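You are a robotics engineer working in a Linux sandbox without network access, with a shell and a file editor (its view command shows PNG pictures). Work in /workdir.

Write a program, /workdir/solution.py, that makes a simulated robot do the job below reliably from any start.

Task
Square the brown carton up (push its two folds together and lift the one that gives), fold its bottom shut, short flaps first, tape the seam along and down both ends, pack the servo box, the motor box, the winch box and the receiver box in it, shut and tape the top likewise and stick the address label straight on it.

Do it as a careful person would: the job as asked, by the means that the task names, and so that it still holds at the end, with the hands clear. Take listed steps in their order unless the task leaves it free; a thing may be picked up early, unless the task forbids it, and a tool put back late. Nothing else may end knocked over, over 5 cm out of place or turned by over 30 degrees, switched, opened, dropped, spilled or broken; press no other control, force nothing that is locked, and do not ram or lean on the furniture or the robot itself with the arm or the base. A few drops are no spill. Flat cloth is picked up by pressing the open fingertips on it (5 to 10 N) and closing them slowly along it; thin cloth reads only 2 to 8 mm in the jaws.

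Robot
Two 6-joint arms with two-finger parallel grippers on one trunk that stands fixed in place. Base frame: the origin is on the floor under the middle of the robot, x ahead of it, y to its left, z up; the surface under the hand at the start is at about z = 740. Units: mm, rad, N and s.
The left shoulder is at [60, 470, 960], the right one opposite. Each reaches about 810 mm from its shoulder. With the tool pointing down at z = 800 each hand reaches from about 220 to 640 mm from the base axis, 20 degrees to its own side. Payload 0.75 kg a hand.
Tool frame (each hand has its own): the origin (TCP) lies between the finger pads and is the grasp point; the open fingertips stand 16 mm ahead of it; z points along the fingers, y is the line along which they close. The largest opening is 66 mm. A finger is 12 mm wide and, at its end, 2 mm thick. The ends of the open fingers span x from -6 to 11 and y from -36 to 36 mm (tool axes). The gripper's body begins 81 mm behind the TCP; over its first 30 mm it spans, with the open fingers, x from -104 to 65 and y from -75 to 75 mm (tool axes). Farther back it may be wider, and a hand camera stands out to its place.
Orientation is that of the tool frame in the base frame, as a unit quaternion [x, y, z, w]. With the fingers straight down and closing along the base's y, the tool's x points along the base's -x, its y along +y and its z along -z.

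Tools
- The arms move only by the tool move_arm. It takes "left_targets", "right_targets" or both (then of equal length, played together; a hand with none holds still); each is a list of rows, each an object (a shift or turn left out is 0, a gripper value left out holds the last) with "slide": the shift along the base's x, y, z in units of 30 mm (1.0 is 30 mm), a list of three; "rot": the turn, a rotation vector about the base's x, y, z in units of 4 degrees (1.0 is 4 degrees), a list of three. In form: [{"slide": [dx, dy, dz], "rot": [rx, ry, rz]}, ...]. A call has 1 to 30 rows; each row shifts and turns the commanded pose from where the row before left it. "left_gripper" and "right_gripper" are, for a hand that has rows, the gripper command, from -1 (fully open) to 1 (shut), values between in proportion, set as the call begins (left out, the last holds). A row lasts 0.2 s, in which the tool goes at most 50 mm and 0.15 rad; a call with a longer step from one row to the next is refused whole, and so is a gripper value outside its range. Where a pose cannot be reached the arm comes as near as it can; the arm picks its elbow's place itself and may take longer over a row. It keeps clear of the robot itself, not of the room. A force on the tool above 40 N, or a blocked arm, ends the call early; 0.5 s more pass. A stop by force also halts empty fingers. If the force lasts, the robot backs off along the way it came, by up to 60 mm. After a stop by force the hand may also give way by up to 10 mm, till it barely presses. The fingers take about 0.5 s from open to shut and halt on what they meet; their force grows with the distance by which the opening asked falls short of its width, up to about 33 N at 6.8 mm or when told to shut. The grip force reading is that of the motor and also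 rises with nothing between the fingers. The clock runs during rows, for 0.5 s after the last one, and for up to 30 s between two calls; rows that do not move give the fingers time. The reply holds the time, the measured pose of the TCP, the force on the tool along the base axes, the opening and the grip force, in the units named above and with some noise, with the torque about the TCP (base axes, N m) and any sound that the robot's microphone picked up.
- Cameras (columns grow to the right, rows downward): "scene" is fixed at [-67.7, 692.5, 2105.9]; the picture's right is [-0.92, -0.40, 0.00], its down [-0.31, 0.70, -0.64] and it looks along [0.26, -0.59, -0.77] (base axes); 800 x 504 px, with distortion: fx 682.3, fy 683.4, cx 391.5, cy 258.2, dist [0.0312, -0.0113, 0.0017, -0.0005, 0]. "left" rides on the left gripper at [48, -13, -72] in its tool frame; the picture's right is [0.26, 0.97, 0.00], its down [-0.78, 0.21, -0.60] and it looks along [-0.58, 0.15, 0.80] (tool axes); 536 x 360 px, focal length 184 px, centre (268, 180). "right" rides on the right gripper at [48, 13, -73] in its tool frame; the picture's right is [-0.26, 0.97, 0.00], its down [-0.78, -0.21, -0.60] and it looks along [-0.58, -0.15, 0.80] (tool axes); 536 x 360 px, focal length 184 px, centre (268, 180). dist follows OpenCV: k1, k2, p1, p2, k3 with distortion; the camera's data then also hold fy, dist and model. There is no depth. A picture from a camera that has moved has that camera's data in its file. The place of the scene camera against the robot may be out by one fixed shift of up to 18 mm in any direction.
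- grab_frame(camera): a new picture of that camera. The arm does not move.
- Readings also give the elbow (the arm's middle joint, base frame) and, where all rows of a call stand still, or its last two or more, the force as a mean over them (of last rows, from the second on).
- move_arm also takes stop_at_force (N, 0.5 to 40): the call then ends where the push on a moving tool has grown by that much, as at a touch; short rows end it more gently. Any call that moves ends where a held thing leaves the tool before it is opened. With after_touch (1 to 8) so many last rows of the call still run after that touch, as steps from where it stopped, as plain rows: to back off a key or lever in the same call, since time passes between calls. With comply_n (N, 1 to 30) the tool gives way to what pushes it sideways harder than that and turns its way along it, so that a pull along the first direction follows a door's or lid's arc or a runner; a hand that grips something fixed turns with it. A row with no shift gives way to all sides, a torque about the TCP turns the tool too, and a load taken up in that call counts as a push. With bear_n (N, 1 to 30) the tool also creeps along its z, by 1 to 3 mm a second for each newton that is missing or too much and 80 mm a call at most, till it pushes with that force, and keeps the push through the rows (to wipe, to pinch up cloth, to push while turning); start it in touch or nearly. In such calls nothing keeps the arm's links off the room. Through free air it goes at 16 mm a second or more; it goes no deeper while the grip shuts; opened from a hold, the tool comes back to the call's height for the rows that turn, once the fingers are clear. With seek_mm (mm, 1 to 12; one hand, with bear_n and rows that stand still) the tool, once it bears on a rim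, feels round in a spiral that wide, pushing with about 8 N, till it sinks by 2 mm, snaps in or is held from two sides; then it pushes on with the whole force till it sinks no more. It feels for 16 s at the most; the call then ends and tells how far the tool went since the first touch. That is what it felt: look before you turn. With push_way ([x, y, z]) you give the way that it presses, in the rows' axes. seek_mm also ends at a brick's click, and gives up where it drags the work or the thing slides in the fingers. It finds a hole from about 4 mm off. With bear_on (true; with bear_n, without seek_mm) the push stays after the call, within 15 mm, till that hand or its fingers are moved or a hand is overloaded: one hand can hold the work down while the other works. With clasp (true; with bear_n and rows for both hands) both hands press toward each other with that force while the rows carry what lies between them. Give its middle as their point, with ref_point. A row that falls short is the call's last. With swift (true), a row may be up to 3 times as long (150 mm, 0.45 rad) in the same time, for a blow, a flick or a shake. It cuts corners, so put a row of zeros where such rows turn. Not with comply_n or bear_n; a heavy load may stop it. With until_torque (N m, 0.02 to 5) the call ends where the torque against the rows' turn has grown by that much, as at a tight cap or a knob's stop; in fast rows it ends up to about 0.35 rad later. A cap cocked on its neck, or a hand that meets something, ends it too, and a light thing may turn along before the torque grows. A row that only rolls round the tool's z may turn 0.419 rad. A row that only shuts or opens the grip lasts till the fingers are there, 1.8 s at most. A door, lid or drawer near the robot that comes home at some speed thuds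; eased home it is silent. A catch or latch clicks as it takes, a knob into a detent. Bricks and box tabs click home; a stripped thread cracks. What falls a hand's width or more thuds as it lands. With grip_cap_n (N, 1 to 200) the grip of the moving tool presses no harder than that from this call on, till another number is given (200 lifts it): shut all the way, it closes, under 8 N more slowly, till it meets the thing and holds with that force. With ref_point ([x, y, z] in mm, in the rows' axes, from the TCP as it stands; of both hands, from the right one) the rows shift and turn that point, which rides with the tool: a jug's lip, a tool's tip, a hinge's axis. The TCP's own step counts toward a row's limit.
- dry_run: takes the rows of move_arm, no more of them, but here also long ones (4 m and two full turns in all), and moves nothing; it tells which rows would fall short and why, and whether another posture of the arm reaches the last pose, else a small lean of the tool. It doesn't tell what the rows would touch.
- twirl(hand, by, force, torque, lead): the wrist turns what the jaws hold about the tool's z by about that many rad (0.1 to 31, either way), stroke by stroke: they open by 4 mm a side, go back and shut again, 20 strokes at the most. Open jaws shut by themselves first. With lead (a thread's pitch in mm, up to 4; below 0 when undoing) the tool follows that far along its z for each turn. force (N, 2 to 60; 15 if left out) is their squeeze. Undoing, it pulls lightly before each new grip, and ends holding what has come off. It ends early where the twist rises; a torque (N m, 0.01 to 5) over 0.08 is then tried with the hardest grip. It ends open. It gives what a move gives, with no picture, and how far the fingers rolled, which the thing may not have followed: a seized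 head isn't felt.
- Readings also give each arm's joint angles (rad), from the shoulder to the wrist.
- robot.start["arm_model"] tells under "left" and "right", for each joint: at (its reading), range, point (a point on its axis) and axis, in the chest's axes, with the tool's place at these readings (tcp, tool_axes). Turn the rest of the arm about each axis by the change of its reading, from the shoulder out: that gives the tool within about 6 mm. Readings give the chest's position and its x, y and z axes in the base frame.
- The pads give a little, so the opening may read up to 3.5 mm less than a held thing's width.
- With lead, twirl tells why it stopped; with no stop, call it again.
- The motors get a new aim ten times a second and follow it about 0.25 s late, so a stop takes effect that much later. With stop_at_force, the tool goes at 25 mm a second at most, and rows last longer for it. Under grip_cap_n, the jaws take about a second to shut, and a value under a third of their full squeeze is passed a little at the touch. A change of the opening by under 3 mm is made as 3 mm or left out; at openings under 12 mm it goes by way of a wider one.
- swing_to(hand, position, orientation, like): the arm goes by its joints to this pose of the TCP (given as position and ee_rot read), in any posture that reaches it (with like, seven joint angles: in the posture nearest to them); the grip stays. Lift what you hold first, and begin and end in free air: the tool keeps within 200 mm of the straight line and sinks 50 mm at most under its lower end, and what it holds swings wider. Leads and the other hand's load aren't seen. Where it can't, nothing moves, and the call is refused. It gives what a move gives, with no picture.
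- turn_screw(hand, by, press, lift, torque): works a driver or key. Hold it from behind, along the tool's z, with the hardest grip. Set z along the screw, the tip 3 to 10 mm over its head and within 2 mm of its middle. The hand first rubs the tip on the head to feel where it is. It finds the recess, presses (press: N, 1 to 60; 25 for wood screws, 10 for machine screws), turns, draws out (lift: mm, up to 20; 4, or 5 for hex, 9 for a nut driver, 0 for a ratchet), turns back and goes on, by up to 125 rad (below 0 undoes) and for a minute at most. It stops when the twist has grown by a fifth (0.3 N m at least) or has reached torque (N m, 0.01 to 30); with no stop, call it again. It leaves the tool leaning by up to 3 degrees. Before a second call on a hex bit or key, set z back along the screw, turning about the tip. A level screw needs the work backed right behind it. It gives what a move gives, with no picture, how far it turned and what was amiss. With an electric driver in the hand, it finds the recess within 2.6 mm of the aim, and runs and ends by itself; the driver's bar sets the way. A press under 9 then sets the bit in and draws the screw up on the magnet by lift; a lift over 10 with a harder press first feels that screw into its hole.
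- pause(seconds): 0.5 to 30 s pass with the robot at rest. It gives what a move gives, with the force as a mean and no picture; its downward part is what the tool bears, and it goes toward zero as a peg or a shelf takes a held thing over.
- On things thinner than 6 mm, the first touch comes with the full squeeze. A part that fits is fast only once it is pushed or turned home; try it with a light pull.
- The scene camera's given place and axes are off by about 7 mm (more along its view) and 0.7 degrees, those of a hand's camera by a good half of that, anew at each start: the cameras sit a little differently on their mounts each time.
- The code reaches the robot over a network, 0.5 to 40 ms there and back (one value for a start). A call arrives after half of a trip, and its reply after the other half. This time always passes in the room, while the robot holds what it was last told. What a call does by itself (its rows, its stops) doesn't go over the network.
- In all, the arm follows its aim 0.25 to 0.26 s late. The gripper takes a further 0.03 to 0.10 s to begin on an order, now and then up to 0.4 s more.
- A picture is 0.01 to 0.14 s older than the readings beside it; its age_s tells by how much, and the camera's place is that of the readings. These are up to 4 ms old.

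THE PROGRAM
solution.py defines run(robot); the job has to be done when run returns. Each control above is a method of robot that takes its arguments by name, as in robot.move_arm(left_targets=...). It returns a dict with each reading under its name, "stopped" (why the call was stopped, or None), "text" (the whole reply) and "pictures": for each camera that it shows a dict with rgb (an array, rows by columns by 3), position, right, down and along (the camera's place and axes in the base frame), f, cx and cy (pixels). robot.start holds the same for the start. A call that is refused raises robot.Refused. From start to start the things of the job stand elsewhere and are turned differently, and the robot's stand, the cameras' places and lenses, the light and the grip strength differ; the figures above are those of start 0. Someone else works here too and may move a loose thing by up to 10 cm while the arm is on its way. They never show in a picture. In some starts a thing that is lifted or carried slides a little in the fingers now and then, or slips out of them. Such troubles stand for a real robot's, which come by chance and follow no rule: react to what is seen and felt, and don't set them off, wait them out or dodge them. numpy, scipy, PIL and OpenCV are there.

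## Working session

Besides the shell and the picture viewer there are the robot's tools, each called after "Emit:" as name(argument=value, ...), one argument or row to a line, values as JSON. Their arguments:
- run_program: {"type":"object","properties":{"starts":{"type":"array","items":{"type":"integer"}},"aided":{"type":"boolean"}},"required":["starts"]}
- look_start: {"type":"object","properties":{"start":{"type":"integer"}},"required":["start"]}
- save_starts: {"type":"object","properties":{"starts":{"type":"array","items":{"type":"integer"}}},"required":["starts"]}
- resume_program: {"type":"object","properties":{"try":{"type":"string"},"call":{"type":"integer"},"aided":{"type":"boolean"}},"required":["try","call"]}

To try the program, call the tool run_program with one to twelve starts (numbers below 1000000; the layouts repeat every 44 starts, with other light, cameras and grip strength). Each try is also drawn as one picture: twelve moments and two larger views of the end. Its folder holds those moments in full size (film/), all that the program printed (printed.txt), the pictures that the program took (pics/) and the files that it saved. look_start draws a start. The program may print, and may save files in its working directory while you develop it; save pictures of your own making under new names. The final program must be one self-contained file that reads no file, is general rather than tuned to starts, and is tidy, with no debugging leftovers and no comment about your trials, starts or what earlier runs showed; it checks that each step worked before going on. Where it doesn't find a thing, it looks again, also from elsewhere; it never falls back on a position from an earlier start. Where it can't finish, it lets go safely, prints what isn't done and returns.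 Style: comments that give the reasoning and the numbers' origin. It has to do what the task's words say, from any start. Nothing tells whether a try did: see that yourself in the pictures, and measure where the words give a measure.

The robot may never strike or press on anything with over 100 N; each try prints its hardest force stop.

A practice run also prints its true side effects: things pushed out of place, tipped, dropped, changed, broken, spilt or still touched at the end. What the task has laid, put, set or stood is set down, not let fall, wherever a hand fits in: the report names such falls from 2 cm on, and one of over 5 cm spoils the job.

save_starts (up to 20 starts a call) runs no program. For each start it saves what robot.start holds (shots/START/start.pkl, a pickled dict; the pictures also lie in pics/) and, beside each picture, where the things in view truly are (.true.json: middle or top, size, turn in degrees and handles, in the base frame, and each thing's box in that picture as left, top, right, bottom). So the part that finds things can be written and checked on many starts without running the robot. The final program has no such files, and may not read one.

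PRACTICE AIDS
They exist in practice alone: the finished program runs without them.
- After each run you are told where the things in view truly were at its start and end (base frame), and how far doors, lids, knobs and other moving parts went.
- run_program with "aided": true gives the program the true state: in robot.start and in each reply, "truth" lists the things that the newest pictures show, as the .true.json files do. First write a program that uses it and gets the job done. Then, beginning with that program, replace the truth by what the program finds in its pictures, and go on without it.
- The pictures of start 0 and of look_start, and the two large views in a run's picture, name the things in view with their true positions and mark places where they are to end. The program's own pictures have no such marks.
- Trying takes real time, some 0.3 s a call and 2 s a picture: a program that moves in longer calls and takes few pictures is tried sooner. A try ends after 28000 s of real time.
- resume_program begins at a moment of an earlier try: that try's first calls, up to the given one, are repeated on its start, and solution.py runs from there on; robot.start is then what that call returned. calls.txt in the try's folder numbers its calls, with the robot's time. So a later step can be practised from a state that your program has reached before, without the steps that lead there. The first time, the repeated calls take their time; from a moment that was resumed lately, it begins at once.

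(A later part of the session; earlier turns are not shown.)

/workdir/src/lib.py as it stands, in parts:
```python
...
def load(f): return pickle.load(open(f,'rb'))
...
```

```bash
cd /workdir; sed -n 380,750p src/p7_job.py
```

```text
    flap = job.carton.flap_toward(end, K.R[:, 1])
    paths = []
    for R in leans((0, -12, -24), (35, 45, 55, 65), (0, 180), K.R):
        across = R[:, 1] * np.sign(R[:, 1] @ K.R[:, 1]) * 62
        x = -97 + across @ K.R[:, 0]
        paths.append([placed(TIP, R, K(on_long(1, a, 56, x, 5)) - across / 2) for a in (20, 40, 56, 72, 90)])
    body.hands({left: 60})
    hold = job.reach(left, paths, job.room() + job.carton.blocks(without=[flap]))
    body.push(left, hold[1:], step=7)
    job.bear(left, 16)
    job.note('held')
    retreat(body, right, Z * 30, K.R @ vec(30, -30, 80))
    job.carton = job.carton.folded({flap: np.pi / 2})


def fold_shut(job, end):
    for step in (fold_shorts, fold_first_long, fold_second_long, hold_seam):
        step(job, end)
        job.see_carton()


def take_gun(job):
    body, right = job.body, job.right
    # The wrist's roll has a gap just where this grip falls; a gun that is taken askew turns into line.
    grips = [job.gun @ Pose(GUN_GRIP.p, rz(askew * RAD) @ GUN_GRIP.R) for askew in (0, 4, -4, 8, -8, 12, -12)]
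    grip = next((g for g in grips if postures('right', g) and postures('right', g.shifted(Z * 60))), grips[0])
    body.hands({right: 50})
    travel(body, right, grip.shifted(Z * 60), job.everything(), margin=15, within=2)
    body.go(right, grip, step=10, within=2)
    if not 17 < body.grip(right, 0) < 26:
        raise Trouble('the tape gun is not in the jaws')
    job.gun, job.gun_held = grip @ GUN_GRIP.inv(), True
    right.load = np.column_stack([GUN_GRIP.local(GUN_BALLS[:, :3]), GUN_BALLS[:, 3]])
    body.go(right, grip.shifted(Z * 30), step=6)
    body.go(right, grip.shifted(Z * 110), step=15)


def return_gun(job):
    body, right = job.body, job.right
    grip = job.gun @ job.gun_grip
    travel(body, right, grip.shifted(Z * 70), job.everything(), margin=15, within=2)
    body.go(right, grip.shifted(Z * 8), step=12, within=2)
    body.push(right, [grip.shifted(-Z * 4)], step=3)
    body.grip(right, 50)
    job.gun_held, right.load = False, None
    body.go(right, grip.shifted(Z * 90), step=15)


def run_tape(job, stop=False):
    """One strip: up the right end, along the seam and down the left end.

    The gun twists in the jaws like a spring. Held aslant to the card, it evens out the roller's push.
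    """
    body, left, right = job.body, job.left, job.right
    K = job.carton.rim
    end, top = LONG / 2 + CARD + 12, 14.5      # where the roller's middle is when it touches

    def gun(angle, x, z):
        """The tool's pose with the roller at (x, z) and the gun pointing `angle` down from the seam."""
        return placed(ROLLER, K.R @ ry(angle * RAD) @ rx(np.pi / 2), K([x, 0, z])) @ job.gun_grip

    def roll(way, force, *path, step=7):
        body.push(right, path, step=step, bear_n=force, push_way=(K.R @ way).tolist())
        job.note('roll')

    def free(*path):
        """Off the card; the push has left the arm's aim off, so each pose is reached before the next."""
        right.lag = np.zeros(6)
        for pose in path:
            if body.go(right, pose, step=7, within=3):
                raise Trouble('the tape gun was stopped')
        job.note('free')

    start = job.reach(right, [[gun(130, end + 45, -66), gun(130, end + 28, -66)]],
                      beyond=[gun(130, end, top), gun(86, 100, top), gun(86, -end, top), gun(30, -end, -60)])
    body.go(right, gun(130, end + 3, -66), step=10, within=2)
    roll(-X, 4, *[gun(130, end, -66)] * 4, gun(130, end, 4), step=5)
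    free(gun(120, end + 3, top + 4), gun(86, end - 18, top + 3))
    roll(-Z, 5, *[gun(86, end - 18, top)] * 4, gun(86, -20, top))

    # The tape now holds the flaps. The left hand makes way, and holds the carton beside the seam.
    body.go(left, left.pose.shifted(Z * 60), step=15)
    body.hands({left: 0})
    hold = job.reach(left, [[placed(TIP, R, K([x, 62, z])) for z in (35, 7)] for x in (-70, -50)
                            for R in leans((-60, -75, -90), (45, 55, 65), (0, 90, 180, 270), K.R)], job.everything(), [])
    body.go(left, hold[1], step=8, within=2)
    job.bear(left, 20)
    roll(-Z, 5, gun(86, 14 - end, top))
    if stop: return
    free(gun(70, 8 - end, top + 4), gun(45, -end - 4, top), gun(30, -end - 3, -2))
    roll(X, 3, *[gun(30, -end, -2)] * 4, gun(30, -end, -41), step=5)
    for a in (44, 52, 58, 64):
        roll(X, 3, gun(a, -end, -41), step=5)
    free(gun(55, -end - 25, -41), gun(55, -end - 40, 40))
    body.go(right, gun(75, -end - 40, 110), step=15)
    retreat(body, left, Z * 70)


def slide_shut(job, place, yaw):
    """Both open hands clasp the shut carton's ends and take it along the table."""
    body = job.body
    line = job.carton.rim @ Pose((0, 0, -26))
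    end = Pose(vec(*place, line.p[2]), rz(yaw - np.pi / 2))
    way = [line.toward(end, t) for t in (0, 0.33, 0.67, 1)]
    body.hands({arm: OPEN for arm in body.arms})
    paths = {}
    for arm in body.arms:
        side, options = -SIDE[arm.hand], []
        for face, tilt, aslant in product((1, -1), (80, 70, 60, 50), (0, 18)):
            R = rx(side * aslant * RAD) @ ry(-side * tilt * RAD) @ frame(-side * X, y=face * Y)
            tool = placed(TIP, R, (side * (LONG / 2 + 10), 0, 0))
            off = tool.shifted(X * side * 14)
            options.append([way[0] @ off @ Pose((0, 0, -35)), way[0] @ off] + [step @ tool for step in way] + [end @ off])
        paths[arm] = job.reach(arm, options)
    body.move({arm: path[1:3] for arm, path in paths.items()}, step=8)
    if body.move({arm: path[2:3] * 8 + path[3:-1] for arm, path in paths.items()},
                 step=12, press=body.arms, clasp=True, bear_n=3):
        raise Trouble('the hands were stopped while they held the carton')
    job.note('slid')
    for arm in body.arms:
        arm.lag = np.zeros(6)
    body.move({arm: path[-1:] for arm, path in paths.items()}, step=6)
    for arm in body.arms:
        retreat(body, arm, -60 * arm.pose.R[:, 2])


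def pin_down(job, top, spots):
    """The left fingertips press on one of these spots of a level face, and stay there."""
    job.body.hands({job.left: 0})
    paths = [[placed(TIP, R, top([x, y, z])) for z in (35, 7)] for x, y in spots
             for R in leans((-55, -80, -105), (40, 52, 64), (0, 180, 90, 270))]
    job.body.go(job.left, job.reach(job.left, paths, job.everything(), [])[1], step=8, within=2)
    job.bear(job.left, 20)


def lay_down(job, place):
    """Takes the near flap that the carton stands on by its right end, and lays the carton on its far wall.

    No other part of the shut carton fits the jaws. The inner finger pushes the short flap aside
    and wedges between the two, so the carton is pinned down while it goes in and comes out.
    """
    body, left, right = job.body, job.left, job.right
    carton = job.carton
    K = carton.rim
    edge = vec(*K([0, WIDE / 2 + CARD / 2, 0])[:2], TABLE)
    paths = []
    for yaw, tilt in product((5, -5, 15), (24, 30)):
        way = tumbled(carton, edge, K.R[:, 1], place, yaw * RAD, ((5, 0.05), (20, 0.25), (45, 0.6), (70, 0.9), (90, 1)))
        grip = Pose(vec(*K([LONG / 2 - 8, -WIDE / 2, 0])[:2], TABLE + 42), K.R @ ry(-tilt * RAD) @ frame(-X, x=-Z))
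        held = [step.pose @ carton.pose.inv() @ grip for step in way]
        paths.append([grip @ Pose((0, 0, -60)), grip @ Pose((0, 0, -40)), grip] + held + [held[-1] @ Pose((0, 0, -60))])
    body.hands({right: 34})
    path = job.reach(right, paths)
    pin_down(job, K, ((-85, -62),))
    body.go(right, path[1], step=10, within=2)
    job.note('before')
    body.go(right, path[2], step=4, within=3)
    job.note('in')
    if body.grip(right, 0) < 1:
        raise Trouble('the flap is not in the jaws')
    job.note('shut')
    retreat(body, left, Z * 40, vec(-20, 150, 90))
    body.go(right, *path[3:-1], step=10, within=2)
    job.note('laid')
    job.carton = Carton(path[-2] @ path[2].inv() @ carton.pose, carton.shear, carton.folds)
    pin_down(job, Pose(job.carton.middle + Z * (WIDE + CARD) / 2, rz(job.carton.yaw)), ((-25, 85),))
    job.note('pinned')
    body.grip(right, 16)
    body.go(right, path[-1], step=6)
    job.note('out')
    retreat(body, left, Z * 40, vec(-20, 190, 110))


def turning_place(job):
    """With its ends toward the two arms, the carton keeps 40 mm from the board and leaves the hand room by the gun."""
    board = job.board.pose.p
    return vec(board[0] + 40, min(board[1] - 272, max(-115, job.gun.p[1] + 300)))


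PACKING_YAW = 85 * RAD


def packing_place(job):
    """Side on and well to the right of the board, so that a box can be put down between the two."""
    board = job.board.pose.p
    return vec(board[0] + 5, max(job.gun.p[1] + 190, min(board[1] - 370, -200)))


def box_grips(box, slants):
    """Tool poses on a box, in its own frame. A slant leans the fingers toward the camera, about the jaws' line."""
    up = np.argmax(np.abs(box.pose.R[2]))
    top = box.half[up]
    point = box.pose.p + Z * max(top - 14, 20 - top)
    return [box.pose.inv() @ Pose(point, frame(-Z, y=way * box.pose.R[:, k]) @ ry(slant * RAD))
            for k in range(3) if k != up and box.half[k] < 27 for way in (1, -1) for slant in slants]


def from_above(pose, height):
    return [pose.shifted(Z * height), pose]


def into_carton(job, box, grip, slot):
    """The ways in which the hand can bring a box to a slot: along its fingers, with its back toward the middle."""
    K = job.carton.rim
    hand = box.pose @ grip
    level = frame(Z, y=hand.R[:, 1])
    under = Pose(box.pose.p - Z * (np.abs(box.pose.R[2]) @ box.half), level)
    ways = []
    for flip in (0, np.pi):
        end = K @ Pose(slot, rz(flip)) @ under.inv() @ hand
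        ways.append([end.shifted(Z * 205 - K.R[:, 0] * slot[0] * 0.7), end])
    return ways


def carry_box(job, arm, name, take, put):
    """Picks a box up and sets it down, along two planned paths."""
    body = job.body
    box = job.goods[name]
    width = 2 * np.abs(take[0][1].R[:, 1] @ box.pose.R) @ box.half
    body.hands({arm: OPEN})
    above, grip = job.enter(arm, take)
    body.go(arm, grip, step=10, within=2)
    if not width - 5 < body.grip(arm, width - 5) < width + 3:
        print('grip', arm.width, width)
    held = grip.inv() @ box.pose
    del job.goods[name]
    arm.load = np.array([[*held.p, np.linalg.norm(box.half) - 6]])
    body.go(arm, above, step=10)
    path = job.enter(arm, put)
    job.note('over')
    body.go(arm, path[1].toward(path[0], 0.5), step=12, within=2)
    body.go(arm, path[1].shifted(Z * 6), step=10, within=2)
    job.note('down')
    down = job.touch(arm)
    job.note('touch')
    body.grip(arm, width + 14)
    arm.load, arm.lag = None, np.zeros(6)
    body.go(arm, path[1].toward(path[0], 0.5), path[0], step=12)
    return Block(down @ held, 2 * box.half)


def packing_plan(job, name, box, slot):
    """The right hand's way to a box and from there into the carton."""
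    others = job.room(without=[name]) + job.carton.blocks()

    def plans(grip):
        return (job.plan(job.right, [from_above(box.pose @ grip, 55)], others, []),
                job.plan(job.right, into_carton(job, box, grip, slot), job.everything(), [], enough=8))

    return max(possible(plans, box_grips(box, (8, 15, 22, -24, -32))), key=ease)


def ease(plans):
    """How comfortable two plans are, in mm of clearance; a nearly stretched arm counts as tight."""
    return min(min(room, 3 + min(inverse(hand, pose)[1] for pose in path for hand in SIDE
                                 if np.allclose(forward(hand, q).p, path[0].p, atol=1)) / 8) for path, q, room in plans)


def relay_plan(job, name, slot):
    """The left hand's way to a box and from there to a spot where the right hand can take it."""
    box, board = job.goods[name], job.board
    others = job.room(without=[name]) + job.carton.blocks()
    height = np.abs(box.pose.R[2]) @ box.half
    long = box.pose.R[:, np.argmax(box.half * (np.abs(box.pose.R[2]) < 0.5))]
    R = rz(np.arctan(long[0] / long[1])) @ box.pose.R

    def plans(y):
        spot = vec(board.pose.p[0] - 60, y, TABLE)
        inside = board.pose.local(spot)[:2]
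        outside = np.max(np.abs(inside) - board.half[:2])
        there = Block(Pose(spot + Z * (height + 2 * board.half[2] * (outside < 0)), R), 2 * box.half)
        if -25 < outside < 45 or any(np.linalg.norm((b.pose.p - spot)[:2]) < 85 for n, b in job.goods.items() if n != name):
            raise Trouble('there is no free spot for the %s box' % name)
        onward = ease(packing_plan(job, name, there, slot))
        both = max(possible(lambda grip: [job.plan(job.left, [from_above(b.pose @ grip, 55)], others, []) for b in (box, there)],
                            box_grips(box, (0, 18, 32, -18, -32, -45))), key=ease)
        return min(onward, ease(both)) - abs(y) / 200, both

    return max(possible(plans, np.arange(-125, 101, 25)), key=lambda found: found[0])[1]


def pack(job):
    floor = -HIGH + CARD
    slots = [vec(54, 0, floor), vec(-54, 0, floor)]
    for name in GOODS:
        slot = slots.pop(0)
        try:
            plan = packing_plan(job, name, job.goods[name], slot)
        except Trouble:
            plan = None
        print(name, plan and round(ease(plan)))
        if not plan or ease(plan) < 5:
            both = relay_plan(job, name, slot)
            print('relay', round(ease(both)), both[1][0][1].p.round())
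            job.goods[name] = carry_box(job, job.left, name, *both)
            retreat(job.body, job.left, vec(-20, 170, 130))
            plan = packing_plan(job, name, job.goods[name], slot)
            print(round(ease(plan)))
        box = carry_box(job, job.right, name, *plan)
        slots.append(job.carton.rim.local(box.pose.p) * (1, 0, 1) + Z * (np.abs(box.pose.R[2]) @ box.half))


LABEL = vec(114, 76)
BITE = 14.0      # how far the fingertips reach over the label's end


def label_hand(grip, near, slope):
    """The tool's pose when the label's near third, which is stiff in the jaws, slopes down from the frame `near`."""
    return near @ Pose(R=ry(slope * RAD)) @ Pose((BITE, 0, 0)) @ grip


def laying(job, grip):
    """The way down on to the middle of the left flap. The far end lands first and then stays where it is."""
    K = job.carton.rim @ Pose((0, WIDE / 4, CARD))
    third, slope, poses = LABEL[0] / 3, 32, []
    for droop, above in ((46, 25), (46, 0), (30, 0), (15, 0), (0, 0)):
        c, s = 2 * np.cos(droop * RAD) + np.cos(slope * RAD), 2 * np.sin(droop * RAD) + np.sin(slope * RAD)
        poses.append(label_hand(grip, K @ Pose((LABEL[0] / 2 - third * c, 0, third * s + above)), slope))
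    return poses


def take_label(job):
    """Pinches the end that stands out of the feeder, and draws the label off."""
    body, left = job.body, job.left
    near = job.label @ Pose((-LABEL[0] / 2, 0, 0))

    def plans(grip):
        low, shut = (label_hand(grip, near @ Pose((x, 0, z)), 25) for x, z in ((1, 6), (3, 16)))
        take = [low.shifted(-near.R[:, 0] * 40), low, shut, shut.shifted(near.R @ vec(-100, 0, 70))]
        return job.plan(left, [take], job.everything(), []), job.plan(left, [laying(job, grip)]), grip

    grips = [placed(TIP, R, (0, 0, 0)) for R in leans((0, -15, -30), [90], (90, 270))]
    take, _, grip = max(possible(plans, grips), key=lambda found: ease(found[:2]))
    body.hands({left: 22})
    path = job.enter(left, take)
    body.go(left, path[1], step=6, within=1.5)
    body.go(left, path[2], step=3, grips={left: 0}, rest=3)
    left.load = np.column_stack([grip.local([(x, y, -x / 4) for x in (5, 45, 85) for y in (-30, 0, 30)]), [11] * 9])
    body.go(left, path[3], step=6)
    return grip


def stick_label(job, grip):
    """The right fingertips stick the label's far end down, the left hand lets go, and the rest is pressed on."""
    body, left, right = job.body, job.left, job.right
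    K = job.carton.rim @ Pose((0, WIDE / 4, CARD))
    path = job.reach(left, [laying(job, grip)])
    job.note('above')
    body.go(left, path[1], step=5, within=1.5)
    job.note('edge')
    body.go(left, *path[2:], step=4, within=1.5)
    job.note('laid')
    left.load = None
    body.hands({right: 0})
    press = job.reach(right, [[placed(TIP, R, K([38, 0, z])) for z in (35, 5)]
                              for R in leans((40, 70, 100), (0, 15, 30), (0, 90, 180, 270))])
    body.go(right, press[1], step=8, within=2)
    job.bear(right, 8)
    job.note('pressed')
    body.go(left, path[-1].shifted(Z * 5), step=2, grips={left: 13}, rest=3)
    job.note('opened')
    body.go(left, path[-1].shifted(K.R @ vec(-30, 0, 9)), step=4)
    job.note('out')
    retreat(body, left, K.R @ vec(-30, 0, 60), vec(0, 120, 60))
    for x in (-38, -76):
        spot = press[1].shifted(K.R[:, 0] * x)
        right.lag = np.zeros(6)
        body.go(right, right.pose.shifted(Z * 30), spot.shifted(Z * 25), spot, step=8, within=2)
        job.bear(right, 8)
        job.note('pressed')
    retreat(body, right, Z * 120)
```

```bash
cd /workdir; cat src/lib.py; cat lay.py; cat solution.py; cat mont.py
```

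```text
# development loader and harness: all parts in one namespace
import glob as _g, os as _o, pickle, time, sys, re as _re, copy as _copy
for _f in sorted(_g.glob('/workdir/src/p[0-9]*.py')):
    exec(compile(open(_f).read(), _f, 'exec'), globals())
np.set_printoptions(precision=1, suppress=True, linewidth=170)
OFFS={1:{'right':[-0.83,1.17,-1.28,1.17,2.34,-2.11],'left':[-1.23,-0.33,-0.03,2.79,0.33,0.36]},
      5:{'right':[-0.73,-1.26,1.22,2.45,-1.4,1.3],'left':[0.54,0.81,-0.94,-2.27,0.45,-0.82]}}
def I(v): return str(np.round(v).astype(int).tolist()).replace(' ','')
def load(f): return pickle.load(open(f,'rb'))
TR={}; FRESH={}
class Spy:
    """counts calls, keeps the truth, prints odd lines"""
    def __init__(s,robot,n=0): s.r=robot; s.n=n; s.start=robot.start; s.Refused=robot.Refused; s.see(robot.start)
    def see(s,r):
        FRESH.clear(); FRESH.update({t['name']:t for t in r.get('truth',[])}); TR.update(FRESH)
    def __getattr__(s,k):
        def f(**a):
            s.n+=1; r=getattr(s.r,k)(**a); s.see(r)
            if k!='grab_frame':
                for l in r.get('text','').split('\n'):
                    if l.startswith('stopped'): l=l[:75]+' L%s R%s'%(np.round(r['left_wrist_force']),np.round(r['right_wrist_force']))
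                    if l.strip() and not l.startswith(('left','right','chest','time_s','stops so far')): print(f'   >>{s.n}',l[:200],flush=True)
            return r
        return f
def tfit(T):
    W={n.split()[2]:t for n,t in T.items() if n.endswith('wall')}
    th=[t['now'] if w!='back' else 180-t['now'] for w,t in W.items()]
    th=(th[0] if th else TR['brown carton left wall']['now'])*RAD
    folds={(w,e):TR.get(f'brown carton {w} {e} flap',{'now':0})['now']*RAD for w in WALLS for e in ('top','bottom')}
    pl=Carton(Pose(),th,folds).plates(); A=[];B=[]
    for n,t in T.items():
        k=n.split()[2:]
        if n=='brown carton': key='front'
        elif n.endswith('wall'): key=k[0]
        elif n.endswith('flap'): key=(k[0],k[1])
        else: continue
        p,l,h=pl[key]; A.append(p([h/2,0,0])); B.append(t['centre'])
    A=np.array(A);B=np.array(B,float)
    if th<10*RAD: return Carton(tpose(TR['brown carton'],740),th,folds)
    R=Rot.align_vectors(B-B.mean(0),A-A.mean(0))[0].as_matrix()
    return Carton(Pose(B.mean(0)-R@A.mean(0),R),th,folds)
def tpose(t,z=None):
    c=np.array(t['centre'],float)
    if z is not None: c[2]=z
    return Pose(c,rz((t['yaw']+90)*RAD))
def tblock(t): return Block(tpose(t),np.array(t['size'])[[1,0,2]])
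def tall(job):
    T={}
    for c in ('scene','right','left'):
        job.body.robot.grab_frame(camera=c); T.update(FRESH)
        if sum(n.endswith('flap') for n in T)>=7: break
    return T
def cs(c): return f"C{I(c.middle)} yaw {c.yaw/RAD:.0f} pitch {np.arcsin(np.clip(-c.pose.R[2,0],-1,1))/RAD:.0f} W{c.shear/RAD:.0f} "+' '.join(f'{k[0][0]}{k[1][0]}={v/RAD:.0f}' for k,v in c.folds.items() if abs(v)>1.5*RAD)
def true_carton(job):
    job.carton=tfit(tall(job)); print('  see',cs(job.carton),flush=True)
def note(job,tag):
    s=f'  {job.body.robot.n} {tag}'
    job.body.robot.grab_frame(camera='scene'); t=FRESH.get('red tape gun')
    if job.gun_held and t:
        K=job.carton.rim; c=K.local(t['centre']); d=c-K.local(t['handles'][0])
        gx=unit(ry(np.arctan2(16.7,93))@d); gy=np.cross(-Y,gx)
        s+=f" roller {(c+141.5*gx-50.5*gy).round()} beta {np.arctan2(-gx[2],gx[0])/RAD:.0f}"
    K=job.carton.rim if abs(job.carton.pose.R[2,0])>.9 else Pose()
    for a in job.body.arms: s+=f" {a.hand[0].upper()}{I(K.local(a.pose(TIP)))} F{I(a.force@K.R)}"
    if sum(n.startswith('brown carton') for n in FRESH)>=4: s+=' '+cs(tfit(FRESH))
    print(s,flush=True)
Job.note=note
def unlean(R):
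    z=R[:,2]; az=np.arctan2(z[1],z[0])/RAD; t=np.arccos(np.clip(-z[2],-1,1))/RAD; M=lean(az,t,0).T@R
    return round(az),round(t),round(np.arctan2(M[1,0],M[0,0])/RAD)
LOUD=False
_enter=Job.enter
def _ent(job,arm,plan):
    r=plan; print('  ',arm.hand,'room',round(r[2]),unlean(r[0][0].R),'slack',round(min(inverse(arm.hand,p)[1] for p in r[0])),'q5',round(r[1][4],1),flush=True); return _enter(job,arm,plan)
Job.enter=_ent
_choose=choose
def choose(body,arm,*a,**k):
    t=time.time(); r=_choose(body,arm,*a,**k)
    if LOUD: print('  ',arm.hand,'room',round(r[2]),unlean(r[0][0].R),'slack',round(min(inverse(arm.hand,p)[1] for p in r[0])),'q5',round(r[1][4],1),f'{time.time()-t:.1f}s',flush=True)
    return r
def shot(job,c,name):
    pic=job.body.robot.grab_frame(camera=c)['pictures'][c]; cv2.imwrite(name+'.png',pic['rgb'][:,:,::-1])
    pickle.dump((pic,dict(FRESH),{k:v for k,v in job.body.reply.items() if k!='pictures'}),open(name+'.pkl','wb')); return pic
def campose(pic): return Pose(pic['position'],np.column_stack([pic['right'],pic['down'],pic['along']]))
def rectify(pic,cam,plane,x0,x1,y0,y1,s=3,step=20):
    u,v=np.meshgrid(np.arange(x0,x1,1/s),np.arange(y1,y0,-1/s))
    P=cam.local(plane(np.stack([u,v,0*u],-1)))
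    z=np.where(P[...,2]>1,P[...,2],1e-3)
    m=cv2.remap(np.ascontiguousarray(pic['rgb'][:,:,::-1]),(pic['f']*P[...,0]/z+pic['cx']).astype('f4'),(pic['f']*P[...,1]/z+pic['cy']).astype('f4'),cv2.INTER_CUBIC)
    o=m.copy()
    for x in range(int(np.ceil(x0/step))*step,int(x1),step): cv2.line(o,(int((x-x0)*s),0),(int((x-x0)*s),9999),(0,255,0),1); cv2.putText(m,str(x),(int((x-x0)*s),12),0,.4,(0,255,255))
    for y in range(int(np.ceil(y0/step))*step,int(y1),step): cv2.line(o,(0,int((y1-y)*s)),(9999,int((y1-y)*s)),(0,255,0),1); cv2.putText(m,str(y),(0,int((y1-y)*s)),0,.4,(0,255,255))
    return cv2.addWeighted(m,.8,o,.2,0)
def save(job,tag):
    """checkpoint: the job's state, named after the call it follows"""
    body=job.body; r=body.robot
    body.take(r.pause(seconds=0.5)); body.robot=None; rep=body.reply; body.reply=None
    pickle.dump((job,dict(TR)),open(f'ck_{r.n}.pkl','wb')); body.robot=r; body.reply=rep
    print(f'== {tag}: call {r.n} t={rep["time_s"]}',flush=True)
def restore(robot,run,n):
    job,T=load(_g.glob(f'/workdir/runs/{run}_*/ck_{n}.pkl')[0]); TR.update(T)
    job.body.robot=Spy(robot,n); job.body.take(robot.start); return job
GOODS=('servo','motor','winch','receiver')
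def truejob(robot,start=1):
    job=Job(Spy(robot))
    for a in job.body.arms: a.offset=np.array(OFFS[start][a.hand])*RAD; a.goal=a.pose
    TR.setdefault('red tape gun',dict(centre=[467,-516,769],yaw=4))
    t=TR['red tape gun']; job.gun=Pose(t['centre'],rz(t['yaw']*RAD))
    job.board=tblock(TR['goods board']); job.label=tpose(TR['address label'])
    job.goods={n:tblock(TR[n+' box']) for n in GOODS}; job.carton=Carton(tpose(TR['brown carton'],740),2*RAD)
    return job
class Mock:
    """kinematic stand-in: perfect tracking, no physics"""
    class Refused(Exception): pass
    def __init__(s,q=None):
        s.q={'left':vec(0.981,0.712,0.579,0,1.866,0.977),'right':vec(0.206,0.126,1.677,0,1.349,0.202)}
        LEAD[:]=0; s.q.update(q or {}); s.w={'left':66.,'right':66.}; s.t=0; s.n=0; s.start=s.reply(); s.shut=2.2
    def reply(s):
        r={'time_s':round(s.t,1),'stopped':None,'text':'','pictures':{}}
        for h in SIDE:
            P=forward(h,s.q[h]); r[h+'_position']=P.p; r[h+'_ee_rot']=Rot.from_matrix(P.R).as_quat()
            r[h+'_joint angles']=np.insert(s.q[h],2,0); r[h+'_gripper_width']=s.w[h]; r[h+'_wrist_force']=np.zeros(3)
        return r
    def move_arm(s,**k):
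        s.n+=1
        for h in SIDE:
            rows=k.get(h+'_targets') or []
            P=forward(h,s.q[h])
            for row in rows:
                P=Pose(P.p+30*np.array(row.get('slide',[0,0,0])),turn(4*RAD*np.array(row.get('rot',[0,0,0]),float))@P.R)
                s.q[h]=follow(h,P,s.q[h])
                if joint_room(s.q[h])<0 or inverse(h,P)[1]<0: print('  MOCK: out of reach',h,P.p,s.q[h].round(2))
            if h+'_gripper' in k: s.w[h]=max(s.shut if h=='right' else 0,(1-k[h+'_gripper'])*33)
        if getattr(s,'job',None):
            B=[arm_balls(a.hand,s.q[a.hand],round(s.w[a.hand]),a.load) for a in s.job.body.arms]; d=apart(*B)
            if d<12: print('  MOCK: arms',round(d),'apart at',s.n)
        s.t+=.5+.2*max(len(k.get(h+'_targets') or []) for h in SIDE)
        return s.reply()
    def pause(s,seconds): s.t+=seconds; return s.reply()
def mockjob(cx,cy,dc=(0,0,0),dg=(20,-405,8)):
    job=Job(Mock()); job.label=Pose([cx+124,cy+230,815]); B=Pose([cx-55,cy+255,744.5])
    job.board=Block(B,(190,200,9)); job.gun=Pose([cx+dg[0],cy+dg[1],769],rz(dg[2]*RAD))
    job.goods={n:Block(B@Pose([x,y,4.5+s[2]/2]),s) for n,x,y,s in (('servo',-47,50,(48,66,32)),('motor',-47,-50,(44,68,40)),('winch',47,50,(46,64,36)),('receiver',47,-50,(44,60,24)))}
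    job.carton=Carton(Pose([cx+dc[0],cy+dc[1],740],rz(dc[2]*RAD)),2*RAD)
    job.body.robot.job=job; Job.see_carton=lambda s:None; Job.note=lambda s,t:None
    return job
def why(hand,q,width,blocks,minr=6,load=None):
    B=arm_balls(hand,q,width,load); B=B[B[:,3]>minr]; out=[]
    for i,k in enumerate(blocks):
        d=k.distance(B[:,:3])-B[:,3]; j=d.argmin(); out.append((round(d[j]),i,forward(hand,q).local(B[j,:3]).round().tolist()))
    return sorted(out,key=lambda o:o[0])[:2]
def true_gun(job):
    job.body.robot.grab_frame(camera='scene'); t=FRESH['red tape gun']; T=job.right.pose
    G=T@GUN_GRIP.inv(); d=G.local(t['centre'])-G.local(t['handles'][0]); d=unit(rz(-np.arctan2(16.7,93))@d)
    G=Pose(t['centre'],G.R@turn(np.cross(X,d))); job.gun_grip=G.inv()@T
    print('  gun grip',job.gun_grip.p.round(),'turn',(np.cross(X,d)/RAD).round(1))
def look(job,arm,point,dist,views,axes=np.eye(3)):
    s=-SIDE[arm.hand]; M=Pose((48,13*s,-72),frame((-0.58,-0.15*s,0.8),x=(-0.26*s,0.97,0)))
    opts=[]
    for b,t in views:
        for r in (0,90,180,270):
            R=axes@lean(b,t,r); P=Pose(point-R[:,2]*dist,R)@M.inv(); opts.append([P,P])
    job.reach(arm,opts,job.everything(),[])
import json,glob,sys
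sys.path.insert(0,'/workdir/src'); from lib import *
def truth(i):
    T={}
    for c in ['scene','left','right']:
        for t in json.load(open(f'/workdir/shots/{i}/pics/000_{c}.true.json'))['things']: T[t['name']]=t
    return T
def layjob(i):
    T=truth(i); lab=T['address label']['centre']; job=mockjob(lab[0]-124,lab[1]-230)
    job.label=tpose(T['address label']); C=None
    if 'brown carton' in T: C=tpose(T['brown carton'],740)
    else:
        t=T['brown carton inside']; C=Pose(t['top'],rz((t['yaw']+90)*RAD))@Pose((44.5,0,-88))
    job.carton=Carton(C,2*RAD)
    if 'goods board' in T: job.board=tblock(T['goods board'])
    for n in GOODS:
        if n+' box' in T: job.goods[n]=tblock(T[n+' box'])
    if 'red tape gun' in T: t=T['red tape gun']; job.gun=Pose(t['centre'],rz(t['yaw']*RAD))
    return job,T
if __name__=='__main__':
  for i in range(20):
    job,T=layjob(i); C=job.carton.pose; B=job.board
    fold=C(np.array([[x,120,4] for x in np.linspace(-135,135,28)]))
    print(i,C.p[:2].round(),round(C.yaw/RAD),'board',C.local(B.pose.p)[:2].round(),round(B.pose.yaw/RAD),'gap',B.distance(fold).min().round(),'feeder',C.local(job.label.p)[:2].round(),'gun',C.local(job.gun.p)[:2].round() if 'red tape gun' in T else None,'dist',np.linalg.norm(C([0,125,0])[:2]-shoulder('left')[:2]).round())
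import sys; sys.path.insert(0,'/workdir/src'); from lib import *
Job.see_carton=true_carton
def nt(job,tag):
    L,R=job.body.arms; K=job.carton.rim; n=job.body.robot.n
    shot(job,'scene','%d%s'%(n,tag)); t=FRESH.get('address label')
    print(n,tag,I(K.local(L.pose(TIP))),I(K.local(R.pose(TIP))),round(L.width,1),t and (I(K.local(t['centre'])),round(t['yaw']+90-K.yaw/RAD),t['tilt'],t['foot_top_z']))
Job.note=nt
def run(robot):
    job=restore(robot,'086',734); b=job.body; L,R=b.arms
    try:
        g=take_label(job); job.note('taken'); stick_label(job,g); job.note('end'); job.see_carton()
        look(job,R,job.carton.rim([0,42,0]),200,[(50,30),(70,30)]); shot(job,'right','fin'); save(job,'done')
    except Trouble as e: print('TROUBLE',e)
import sys,cv2,numpy as np
# usage: mont.py out cols scale files...
out,cols,sc=sys.argv[1],int(sys.argv[2]),float(sys.argv[3])
ims=[]
for f in sys.argv[4:]:
    crop=None;rot=False
    if f.endswith('@r'): f=f[:-2];rot=True
    if ':' in f: f,c=f.split(':'); crop=[int(x) for x in c.split(',')]
    m=cv2.imread(f)
    if crop: m=m[crop[1]:crop[3],crop[0]:crop[2]]
    if rot: m=m[::-1,::-1]
    m=cv2.resize(m,None,fx=sc,fy=sc,interpolation=cv2.INTER_CUBIC if sc>1 else cv2.INTER_AREA)
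    cv2.putText(m,f.split('/')[-1][:-4],(4,14),0,0.5,(0,255,255),1)
    ims.append(m)
H=max(m.shape[0] for m in ims);W=max(m.shape[1] for m in ims)
rows=(len(ims)+cols-1)//cols
O=np.zeros((rows*H,cols*W,3),np.uint8)
for i,m in enumerate(ims): O[(i//cols)*H:(i//cols)*H+m.shape[0],(i%cols)*W:(i%cols)*W+m.shape[1]]=m
cv2.imwrite(out,O)
```

```bash
cd /workdir; ls runs/006_start1 | head -80 | tr '\n' ' '; ls shots/3 shots/3/pics; cat shots/3/pics/000_scene.json; python3 -c "
import json
for t in json.load(open('shots/3/pics/000_scene.true.json'))['things']: print(t)
"; cat cal2.py
```

```text
T0.pkl c_left_00.pkl c_left_00.png c_left_01.pkl c_left_01.png c_left_02.pkl c_left_02.png c_left_03.pkl c_left_03.png c_left_04.pkl c_left_04.png c_left_05.pkl c_left_05.png c_left_06.pkl c_left_06.png c_left_07.pkl c_left_07.png c_left_08.pkl c_left_08.png c_left_09.pkl c_left_09.png c_left_10.pkl c_left_10.png c_left_11.pkl c_left_11.png c_left_12.pkl c_left_12.png c_left_13.pkl c_left_13.png c_left_14.pkl c_left_14.png c_left_15.pkl c_left_15.png c_left_16.pkl c_left_16.png c_left_17.pkl c_left_17.png c_left_18.pkl c_left_18.png c_left_19.pkl c_left_19.png c_left_20.pkl c_left_20.png c_left_21.pkl c_left_21.png c_left_22.pkl c_left_22.png c_left_23.pkl c_left_23.png c_right_00.pkl c_right_00.png c_right_01.pkl c_right_01.png c_right_02.pkl c_right_02.png c_right_03.pkl c_right_03.png c_right_04.pkl c_right_04.png c_right_05.pkl c_right_05.png c_right_06.pkl c_right_06.png c_right_07.pkl c_right_07.png c_right_08.pkl c_right_08.png c_right_09.pkl c_right_09.png c_right_10.pkl c_right_10.png c_right_11.pkl c_right_11.png c_right_12.pkl c_right_12.png c_right_13.pkl c_right_13.png c_right_14.pkl c_right_14.png c_right_15.pkl shots/3:
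pics
start.pkl

shots/3/pics:
000_left.json
000_left.png
000_left.true.json
000_right.json
000_right.png
000_right.true.json
000_scene.json
000_scene.png
000_scene.true.json
{"position": [204.3, -593.6, 1516.3], "right": [0.9614, -0.2751, 0.0], "down": [-0.2076, -0.7257, -0.656], "along": [0.1804, 0.6307, -0.7548], "f": 502.0, "cx": 391.5, "cy": 258.2, "fy": 502.8, "dist": [0.0312, -0.0113, 0.0017, -0.0005, 0], "model": "radial", "age_s": 0.043}{'name': 'brown carton', 'centre': [362.0, -75.0, 742.0], 'size': [240.0, 101.0, 4.0], 'yaw': -97.0, 'tilt': 0, 'foot_top_z': [740.0, 743.0]}
{'name': 'servo box', 'centre': [284.0, 243.0, 765.0], 'size': [66.0, 48.0, 32.0], 'yaw': -85.0, 'tilt': 0, 'foot_top_z': [749.0, 781.0]}
{'name': 'brown carton inside', 'top': [318.0, -70.0, 828.0], 'size': [228.0, 158.0], 'yaw': -97.0}
{'name': 'motor box', 'centre': [293.0, 143.0, 769.0], 'size': [68.0, 44.0, 40.0], 'yaw': -85.0, 'tilt': 0, 'foot_top_z': [749.0, 789.0], 'box': [320, 212, 346, 246]}
{'name': 'winch box', 'centre': [377.0, 252.0, 767.0], 'size': [64.0, 46.0, 36.0], 'yaw': -85.0, 'tilt': 0, 'foot_top_z': [749.0, 785.0], 'box': [349, 189, 365, 203]}
{'name': 'receiver box', 'centre': [386.0, 152.0, 761.0], 'size': [60.0, 44.0, 24.0], 'yaw': -85.0, 'tilt': 0, 'foot_top_z': [749.0, 773.0], 'box': [358, 204, 374, 232]}
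{'name': 'address label', 'centre': [520.0, 198.0, 815.0], 'size': [76.0, 114.0, 0.0], 'yaw': -91.0, 'tilt': 0, 'foot_top_z': [814.0, 816.0], 'box': [412, 169, 453, 187]}
{'name': 'brown carton left wall', 'centre': [367.0, -41.0, 749.0], 'moves': 'turns', 'axis': [-0.99, 0.13, 0.0], 'pivot': [356.0, -125.0, 750.0], 'now': 2.0, 'shut_open': [90.0, 0.0], 'box': [359, 257, 422, 331]}
{'name': 'brown carton left bottom flap', 'centre': [277.0, -29.0, 749.0], 'handles': [[239.0, -52.0, 750.0]], 'moves': 'turns', 'axis': [-0.13, -0.99, 0.03], 'pivot': [320.0, -35.0, 749.0], 'now': 0.0, 'shut_open': [90.0, 0.0], 'box': [318, 263, 369, 338]}
{'name': 'brown carton front bottom flap', 'centre': [269.0, -63.0, 742.0], 'handles': [[240.0, -20.0, 742.0]], 'moves': 'turns', 'axis': [0.13, 0.99, 0.0], 'pivot': [312.0, -69.0, 742.0], 'now': 0.0, 'shut_open': [90.0, 0.0], 'box': [316, 293, 367, 339]}
{'name': 'brown carton left top flap', 'centre': [456.0, -52.0, 749.0], 'handles': [[490.0, -56.0, 749.0]], 'moves': 'turns', 'axis': [0.13, 0.99, -0.03], 'pivot': [413.0, -46.0, 749.0], 'now': 0.0, 'shut_open': [90.0, 0.0], 'box': [405, 252, 467, 325]}
{'name': 'brown carton front top flap', 'centre': [455.0, -87.0, 742.0], 'handles': [[490.0, -92.0, 742.0]], 'moves': 'turns', 'axis': [-0.13, -0.99, 0.0], 'pivot': [412.0, -82.0, 742.0], 'now': 0.0, 'shut_open': [90.0, 0.0], 'box': [423, 253, 468, 326]}
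{'name': 'brown carton back wall', 'centre': [340.0, -244.0, 752.0], 'moves': 'turns', 'axis': [-0.99, 0.13, 0.0], 'pivot': [325.0, -363.0, 750.0], 'now': 178.0, 'shut_open': [90.0, 0.0], 'box': [367, 325, 456, 473]}
{'name': 'brown carton back bottom flap', 'centre': [247.0, -232.0, 752.0], 'handles': [[208.0, -266.0, 752.0]], 'moves': 'turns', 'axis': [-0.13, -0.99, 0.0], 'pivot': [290.0, -237.0, 752.0], 'now': 0.0, 'shut_open': [90.0, 0.0], 'box': [319, 334, 387, 479]}
{'name': 'brown carton back top flap', 'centre': [434.0, -256.0, 752.0], 'handles': [[468.0, -260.0, 752.0]], 'moves': 'turns', 'axis': [0.13, 0.99, 0.0], 'pivot': [391.0, -250.0, 752.0], 'now': 0.0, 'shut_open': [90.0, 0.0], 'box': [424, 320, 510, 459]}
{'name': 'goods board', 'centre': [335.0, 198.0, 744.0], 'size': [200.0, 190.0, 9.0], 'yaw': -85.0, 'tilt': 0, 'foot_top_z': [740.0, 749.0], 'box': [314, 196, 394, 257]}
import sys; sys.path.insert(0,'src')
from dev import *; from vis0 import load
from scipy.optimize import least_squares
def chain(h,q):
    m=-SIDE[h]; S=np.array([60,470*SIDE[h],960.]); ax=[];pt=[]
    R=rz(m*q[0]); ax+=[np.array([0,0,m]),R[:,1]]; pt+=[S,S]
    R=R@ry(q[1]); E=S+R@[60,0,300]; ax+=[R[:,1]]; pt+=[E]
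    R=R@ry(q[2]); W=E+R@[0,0,300]; ax+=[m*R[:,2]]; pt+=[W]
    R=R@rz(m*q[3]); ax+=[R[:,1]]; pt+=[W]
    R=R@ry(q[4])@rz(m*q[5]); ax+=[m*R[:,2]]; pt+=[W]
    ms=[(.8,(S+E)/2,2),(.7,(E+W)/2,3),(.7,W+R@[-8,0,100],6)]
    tau=[sum(np.cross(c-pt[j],[0,0,-9.81*mm])@ax[j]/1000 for mm,c,k in ms if j<k) for j in range(6)]
    return np.array(ax),np.array(pt),np.array(tau),R
for run in sys.argv[1:]:
  for h in ['right','left']:
    A=[a for a in load(run+'/cal.pkl') if a['h']==h and a['n']>120 and a['med']<.5]
    X=[];Y=[]
    for a in A:
        q=np.array(a['r'][h+'_joint angles'])[[0,1,3,4,5,6]]; ax,pt,tau,R=chain(h,q)
        J=np.vstack([np.cross(ax,a['c0']-pt).T*np.pi/180,ax.T])
        cam=np.zeros((6,6)); cam[:3,:3]=R; cam[3:,3:]=R
        X.append((J,cam,J*tau,J*np.tanh(tau/0.05)))
        Y.append(np.r_[a['c']-a['c0'],np.degrees(Rot.from_matrix(a['C']@a['C0'].T).as_rotvec())])
    Y=np.array(Y); w=np.array([1/1.5]*3+[1/.25]*3)
    for name,use,pri in [('off+cam',[0,1],[[2]*6,[3]*3+[.4]*3]),('+sag',[0,1,2],[[2]*6,[3]*3+[.4]*3,[1e-3,.5,.5,2,2,1e-3]]),('+play',[0,1,2,3],[[2]*6,[3]*3+[.4]*3,[1e-3,.5,.5,2,2,1e-3],[1e-3,1e-3,1e-3,1,1,1]])]:
        M=np.array([np.hstack([x[i] for i in use]) for x in X]); pr=np.concatenate(pri)
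        Mw=(M*w[None,:,None]).reshape(-1,M.shape[2]); y=(Y*w).ravel(); W=np.ones(len(y))
        for _ in range(6):
            p=np.linalg.solve(Mw.T@(Mw*W[:,None])+np.diag(1/pr**2),Mw.T@(y*W)); W=1/(1+((y-Mw@p)/2)**2)
        res=Y-M@p
        np.set_printoptions(precision=2)
        print(run[-6:],h,len(A),name,'res',1.48*np.median(abs(res),0))
        if name!='off+cam': print('      ',*p.reshape(-1,6))
```

```bash
cd /workdir; python3 mont.py v/a.png 3 1 $(ls runs/006_start1/c_right_*.png | awk 'NR%3==1' | head -6) $(ls runs/006_start1/c_left_*.png | awk 'NR%4==1' | head -6)
```

```text
(no output)
```

View /workdir/v/a.png

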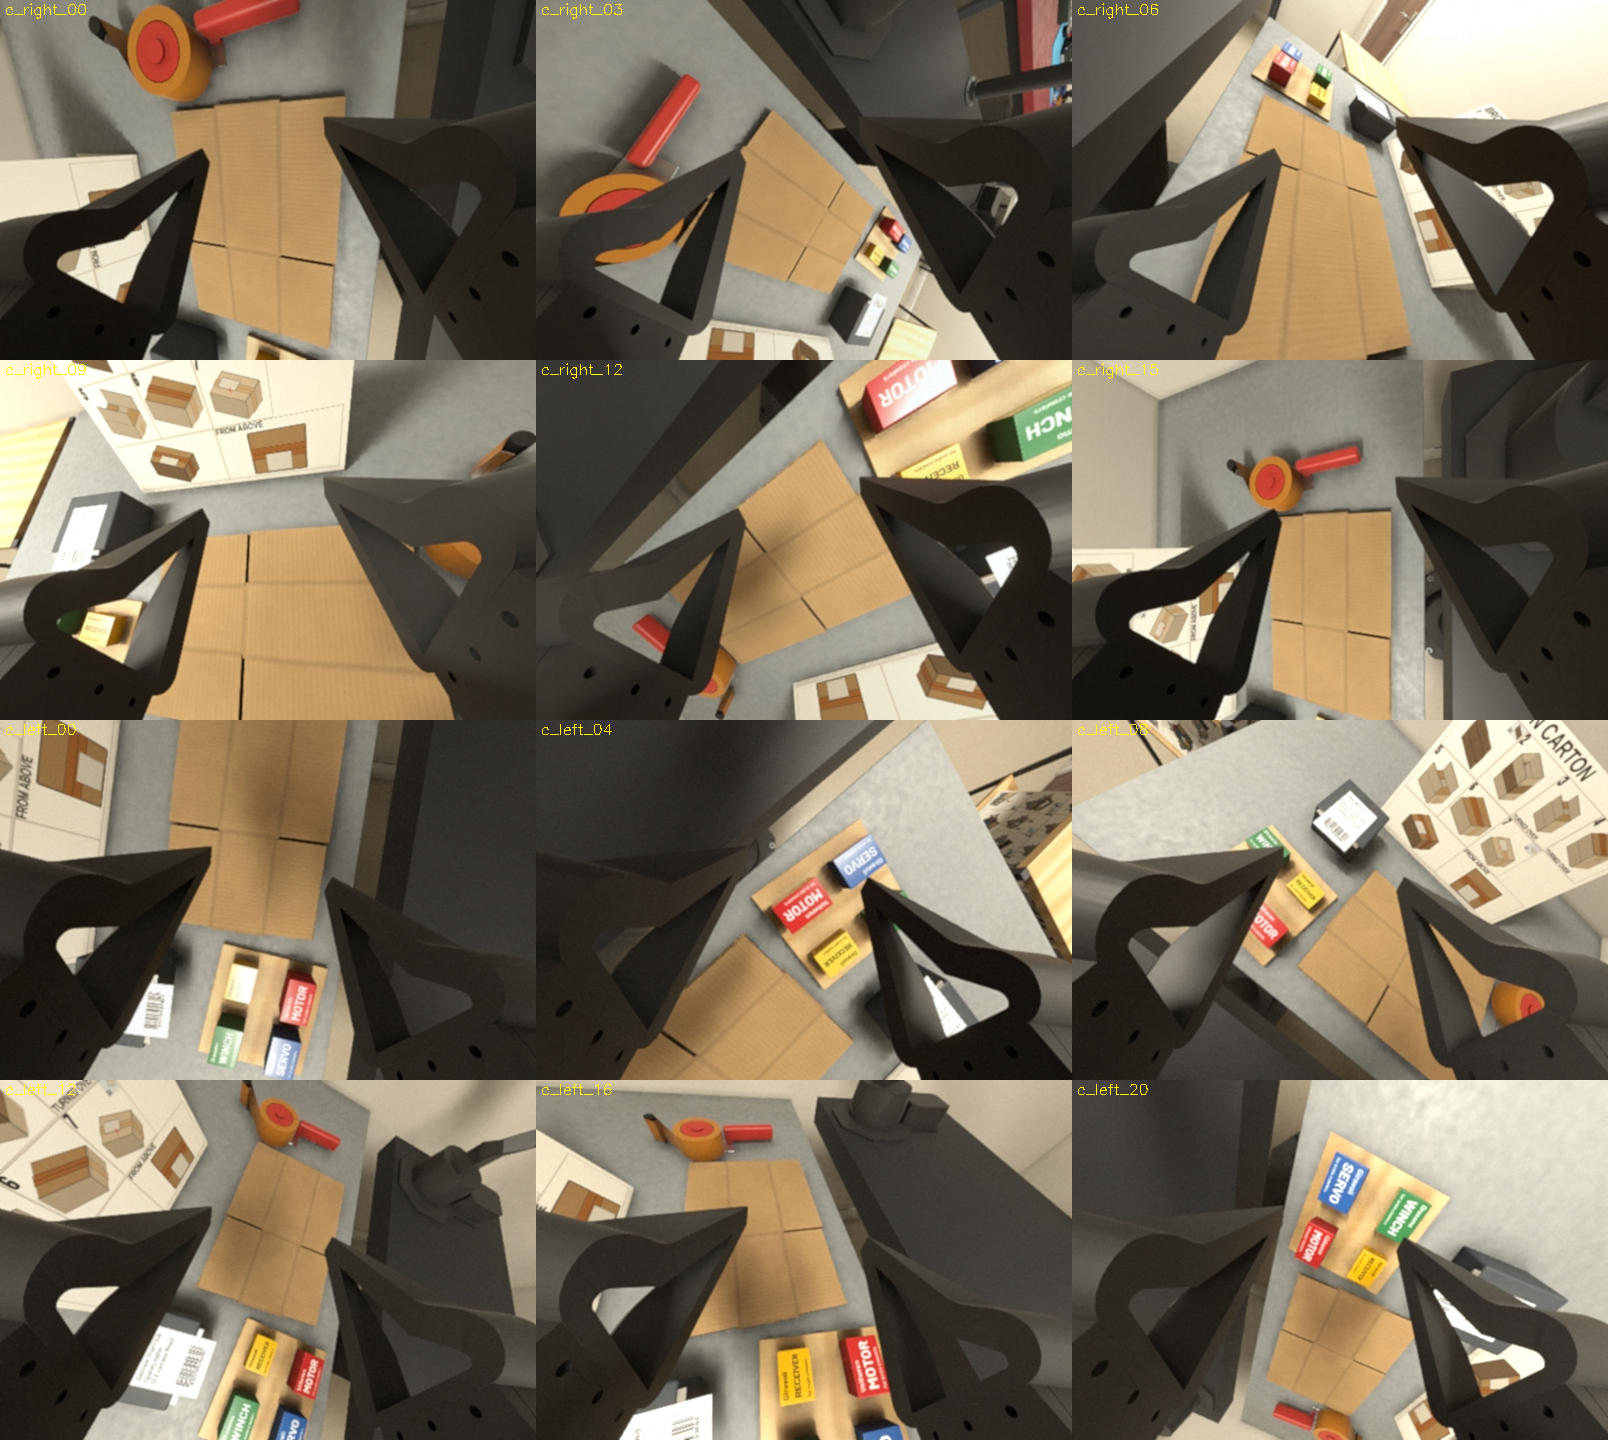

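```bash
cd /workdir; for d in runs/006_start1 runs/006_start5 runs/083_start1; do echo $d; stat -c '%y %n' $d/c_*_00.png $d/c_left_23.png $d/ck_* $d/calls.txt 2>/dev/null | cut -c12-19,36-; tail -1 $d/calls.txt | cut -c1-100; done; ls runs/083_start1 | head -20 | tr '\n' ' '; ls runs/083_start1/pics | head -8; ls runs/083_start1/pics | wc -l; nproc; free -g | head -2; python3 -c "
import cv2,scipy,numpy,sys;print(cv2.__version__,scipy.__version__,numpy.__version__,sys.version)"; python3 - <<'E'
import json
for i in range(20):
    c=json.load(open(f'shots/{i}/pics/000_scene.json')); l=json.load(open(f'shots/{i}/pics/000_left.json'))
    T={t['name']:t for t in json.load(open(f'shots/{i}/pics/000_scene.true.json'))['things']}
    print(i,c['position'],c['f'],c['cx'],c['dist'][0],l['f'],l['cx'],l.get('dist'),T.get('goods board',{}).get('foot_top_z'))
E
```

```text
runs/006_start1
05:22:59 runs/006_start1/c_left_00.png
05:21:46 runs/006_start1/c_right_00.png
05:23:48 runs/006_start1/c_left_23.png
00:00:00 runs/006_start1/calls.txt
101 122.1 s grab_frame
runs/006_start5
05:23:00 runs/006_start5/c_left_00.png
05:21:46 runs/006_start5/c_right_00.png
05:23:54 runs/006_start5/c_left_23.png
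00:00:00 runs/006_start5/calls.txt
101 128.7 s grab_frame
runs/083_start1
10:30:32 runs/083_start1/ck_356.pkl
10:37:38 runs/083_start1/ck_567.pkl
10:38:03 runs/083_start1/ck_583.pkl
00:00:00 runs/083_start1/calls.txt
583 801.1 s pause
calls.txt ck_356.pkl ck_567.pkl ck_583.pkl film film.png pics printed.txt solution.py 401_scene.json
401_scene.png
408_scene.json
408_scene.png
411_scene.json
411_scene.png
412_right.json
412_right.png
86
2
               total        used        free      shared  buff/cache   available
Mem:               3           0           3           0           0           3
4.12.0 1.16.1 2.3.5 3.13.15 (main, Aug  5 2026, 12:25:43) [GCC 15.3.0]
0 [-67.7, 692.5, 2105.9] 682.3 391.5 0.0312 183.7 268.0 None [740.0, 749.0]
1 [222.2, -625.1, 1565.9] 565.4 391.5 0.0312 183.7 268.0 None [740.0, 749.0]
2 [16.0, -422.2, 1597.9] 682.3 391.5 0.0312 183.7 268.0 None [740.0, 749.0]
3 [204.3, -593.6, 1516.3] 502.0 391.5 0.0312 183.7 268.0 None [740.0, 749.0]
4 [-101.9, 998.3, 1985.1] 682.3 391.5 0.0312 183.7 268.0 None [740.0, 749.0]
5 [-88.4, 372.9, 1370.9] 649.9 391.5 0.0312 183.7 268.0 None [740.0, 749.0]
6 [350.4, -270.0, 1714.8] 487.5 391.5 0.0312 183.7 268.0 None [740.0, 749.0]
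7 [169.9, -29.4, 1674.4] 486.2 391.5 0.0312 183.7 268.0 None [740.0, 749.0]
8 [235.1, -582.9, 1595.6] 565.2 391.5 0.0312 183.7 268.0 None [740.0, 749.0]
9 [73.0, -671.6, 1453.0] 682.3 391.5 0.0312 183.7 268.0 None [740.0, 749.0]
10 [-386.1, 776.3, 1982.0] 682.3 391.5 0.0312 183.7 268.0 None [740.0, 749.0]
11 [209.3, 1103.6, 1884.1] 682.3 391.5 0.0312 183.7 268.0 None [740.0, 749.0]
12 [-107.4, 326.9, 1383.2] 656.9 391.5 0.0312 183.7 268.0 None [740.0, 749.0]
13 [146.2, -593.5, 1500.0] 611.0 391.5 0.0312 183.7 268.0 None [740.0, 749.0]
14 [-4.2, 442.0, 1477.6] 682.3 391.5 0.0312 183.7 268.0 None [740.0, 749.0]
15 [41.8, 282.0, 1545.9] 568.2 391.5 0.0312 183.7 268.0 None [740.0, 749.0]
16 [-329.1, 508.3, 1808.7] 682.3 391.5 0.0312 183.7 268.0 None [740.0, 749.0]
17 [-112.9, 295.6, 1392.9] 682.3 391.5 0.0312 183.7 268.0 None [740.0, 749.0]
18 [158.1, 478.9, 1411.7] 612.2 391.5 0.0312 183.7 268.0 None None
19 [-500.8, 500.6, 2006.1] 682.3 391.5 0.0312 183.7 268.0 None None
```

```bash
cd /workdir; python3 mont.py v/a.png 4 0.72 $(for i in 0 1 2 3 4 5 6 7 8 9 10 11; do echo shots/$i/pics/000_right.png; done)  $(for i in 0 1 2 3 4 5 6 7 ; do echo shots/$i/pics/000_left.png; done)
```

```text
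(no output)
```

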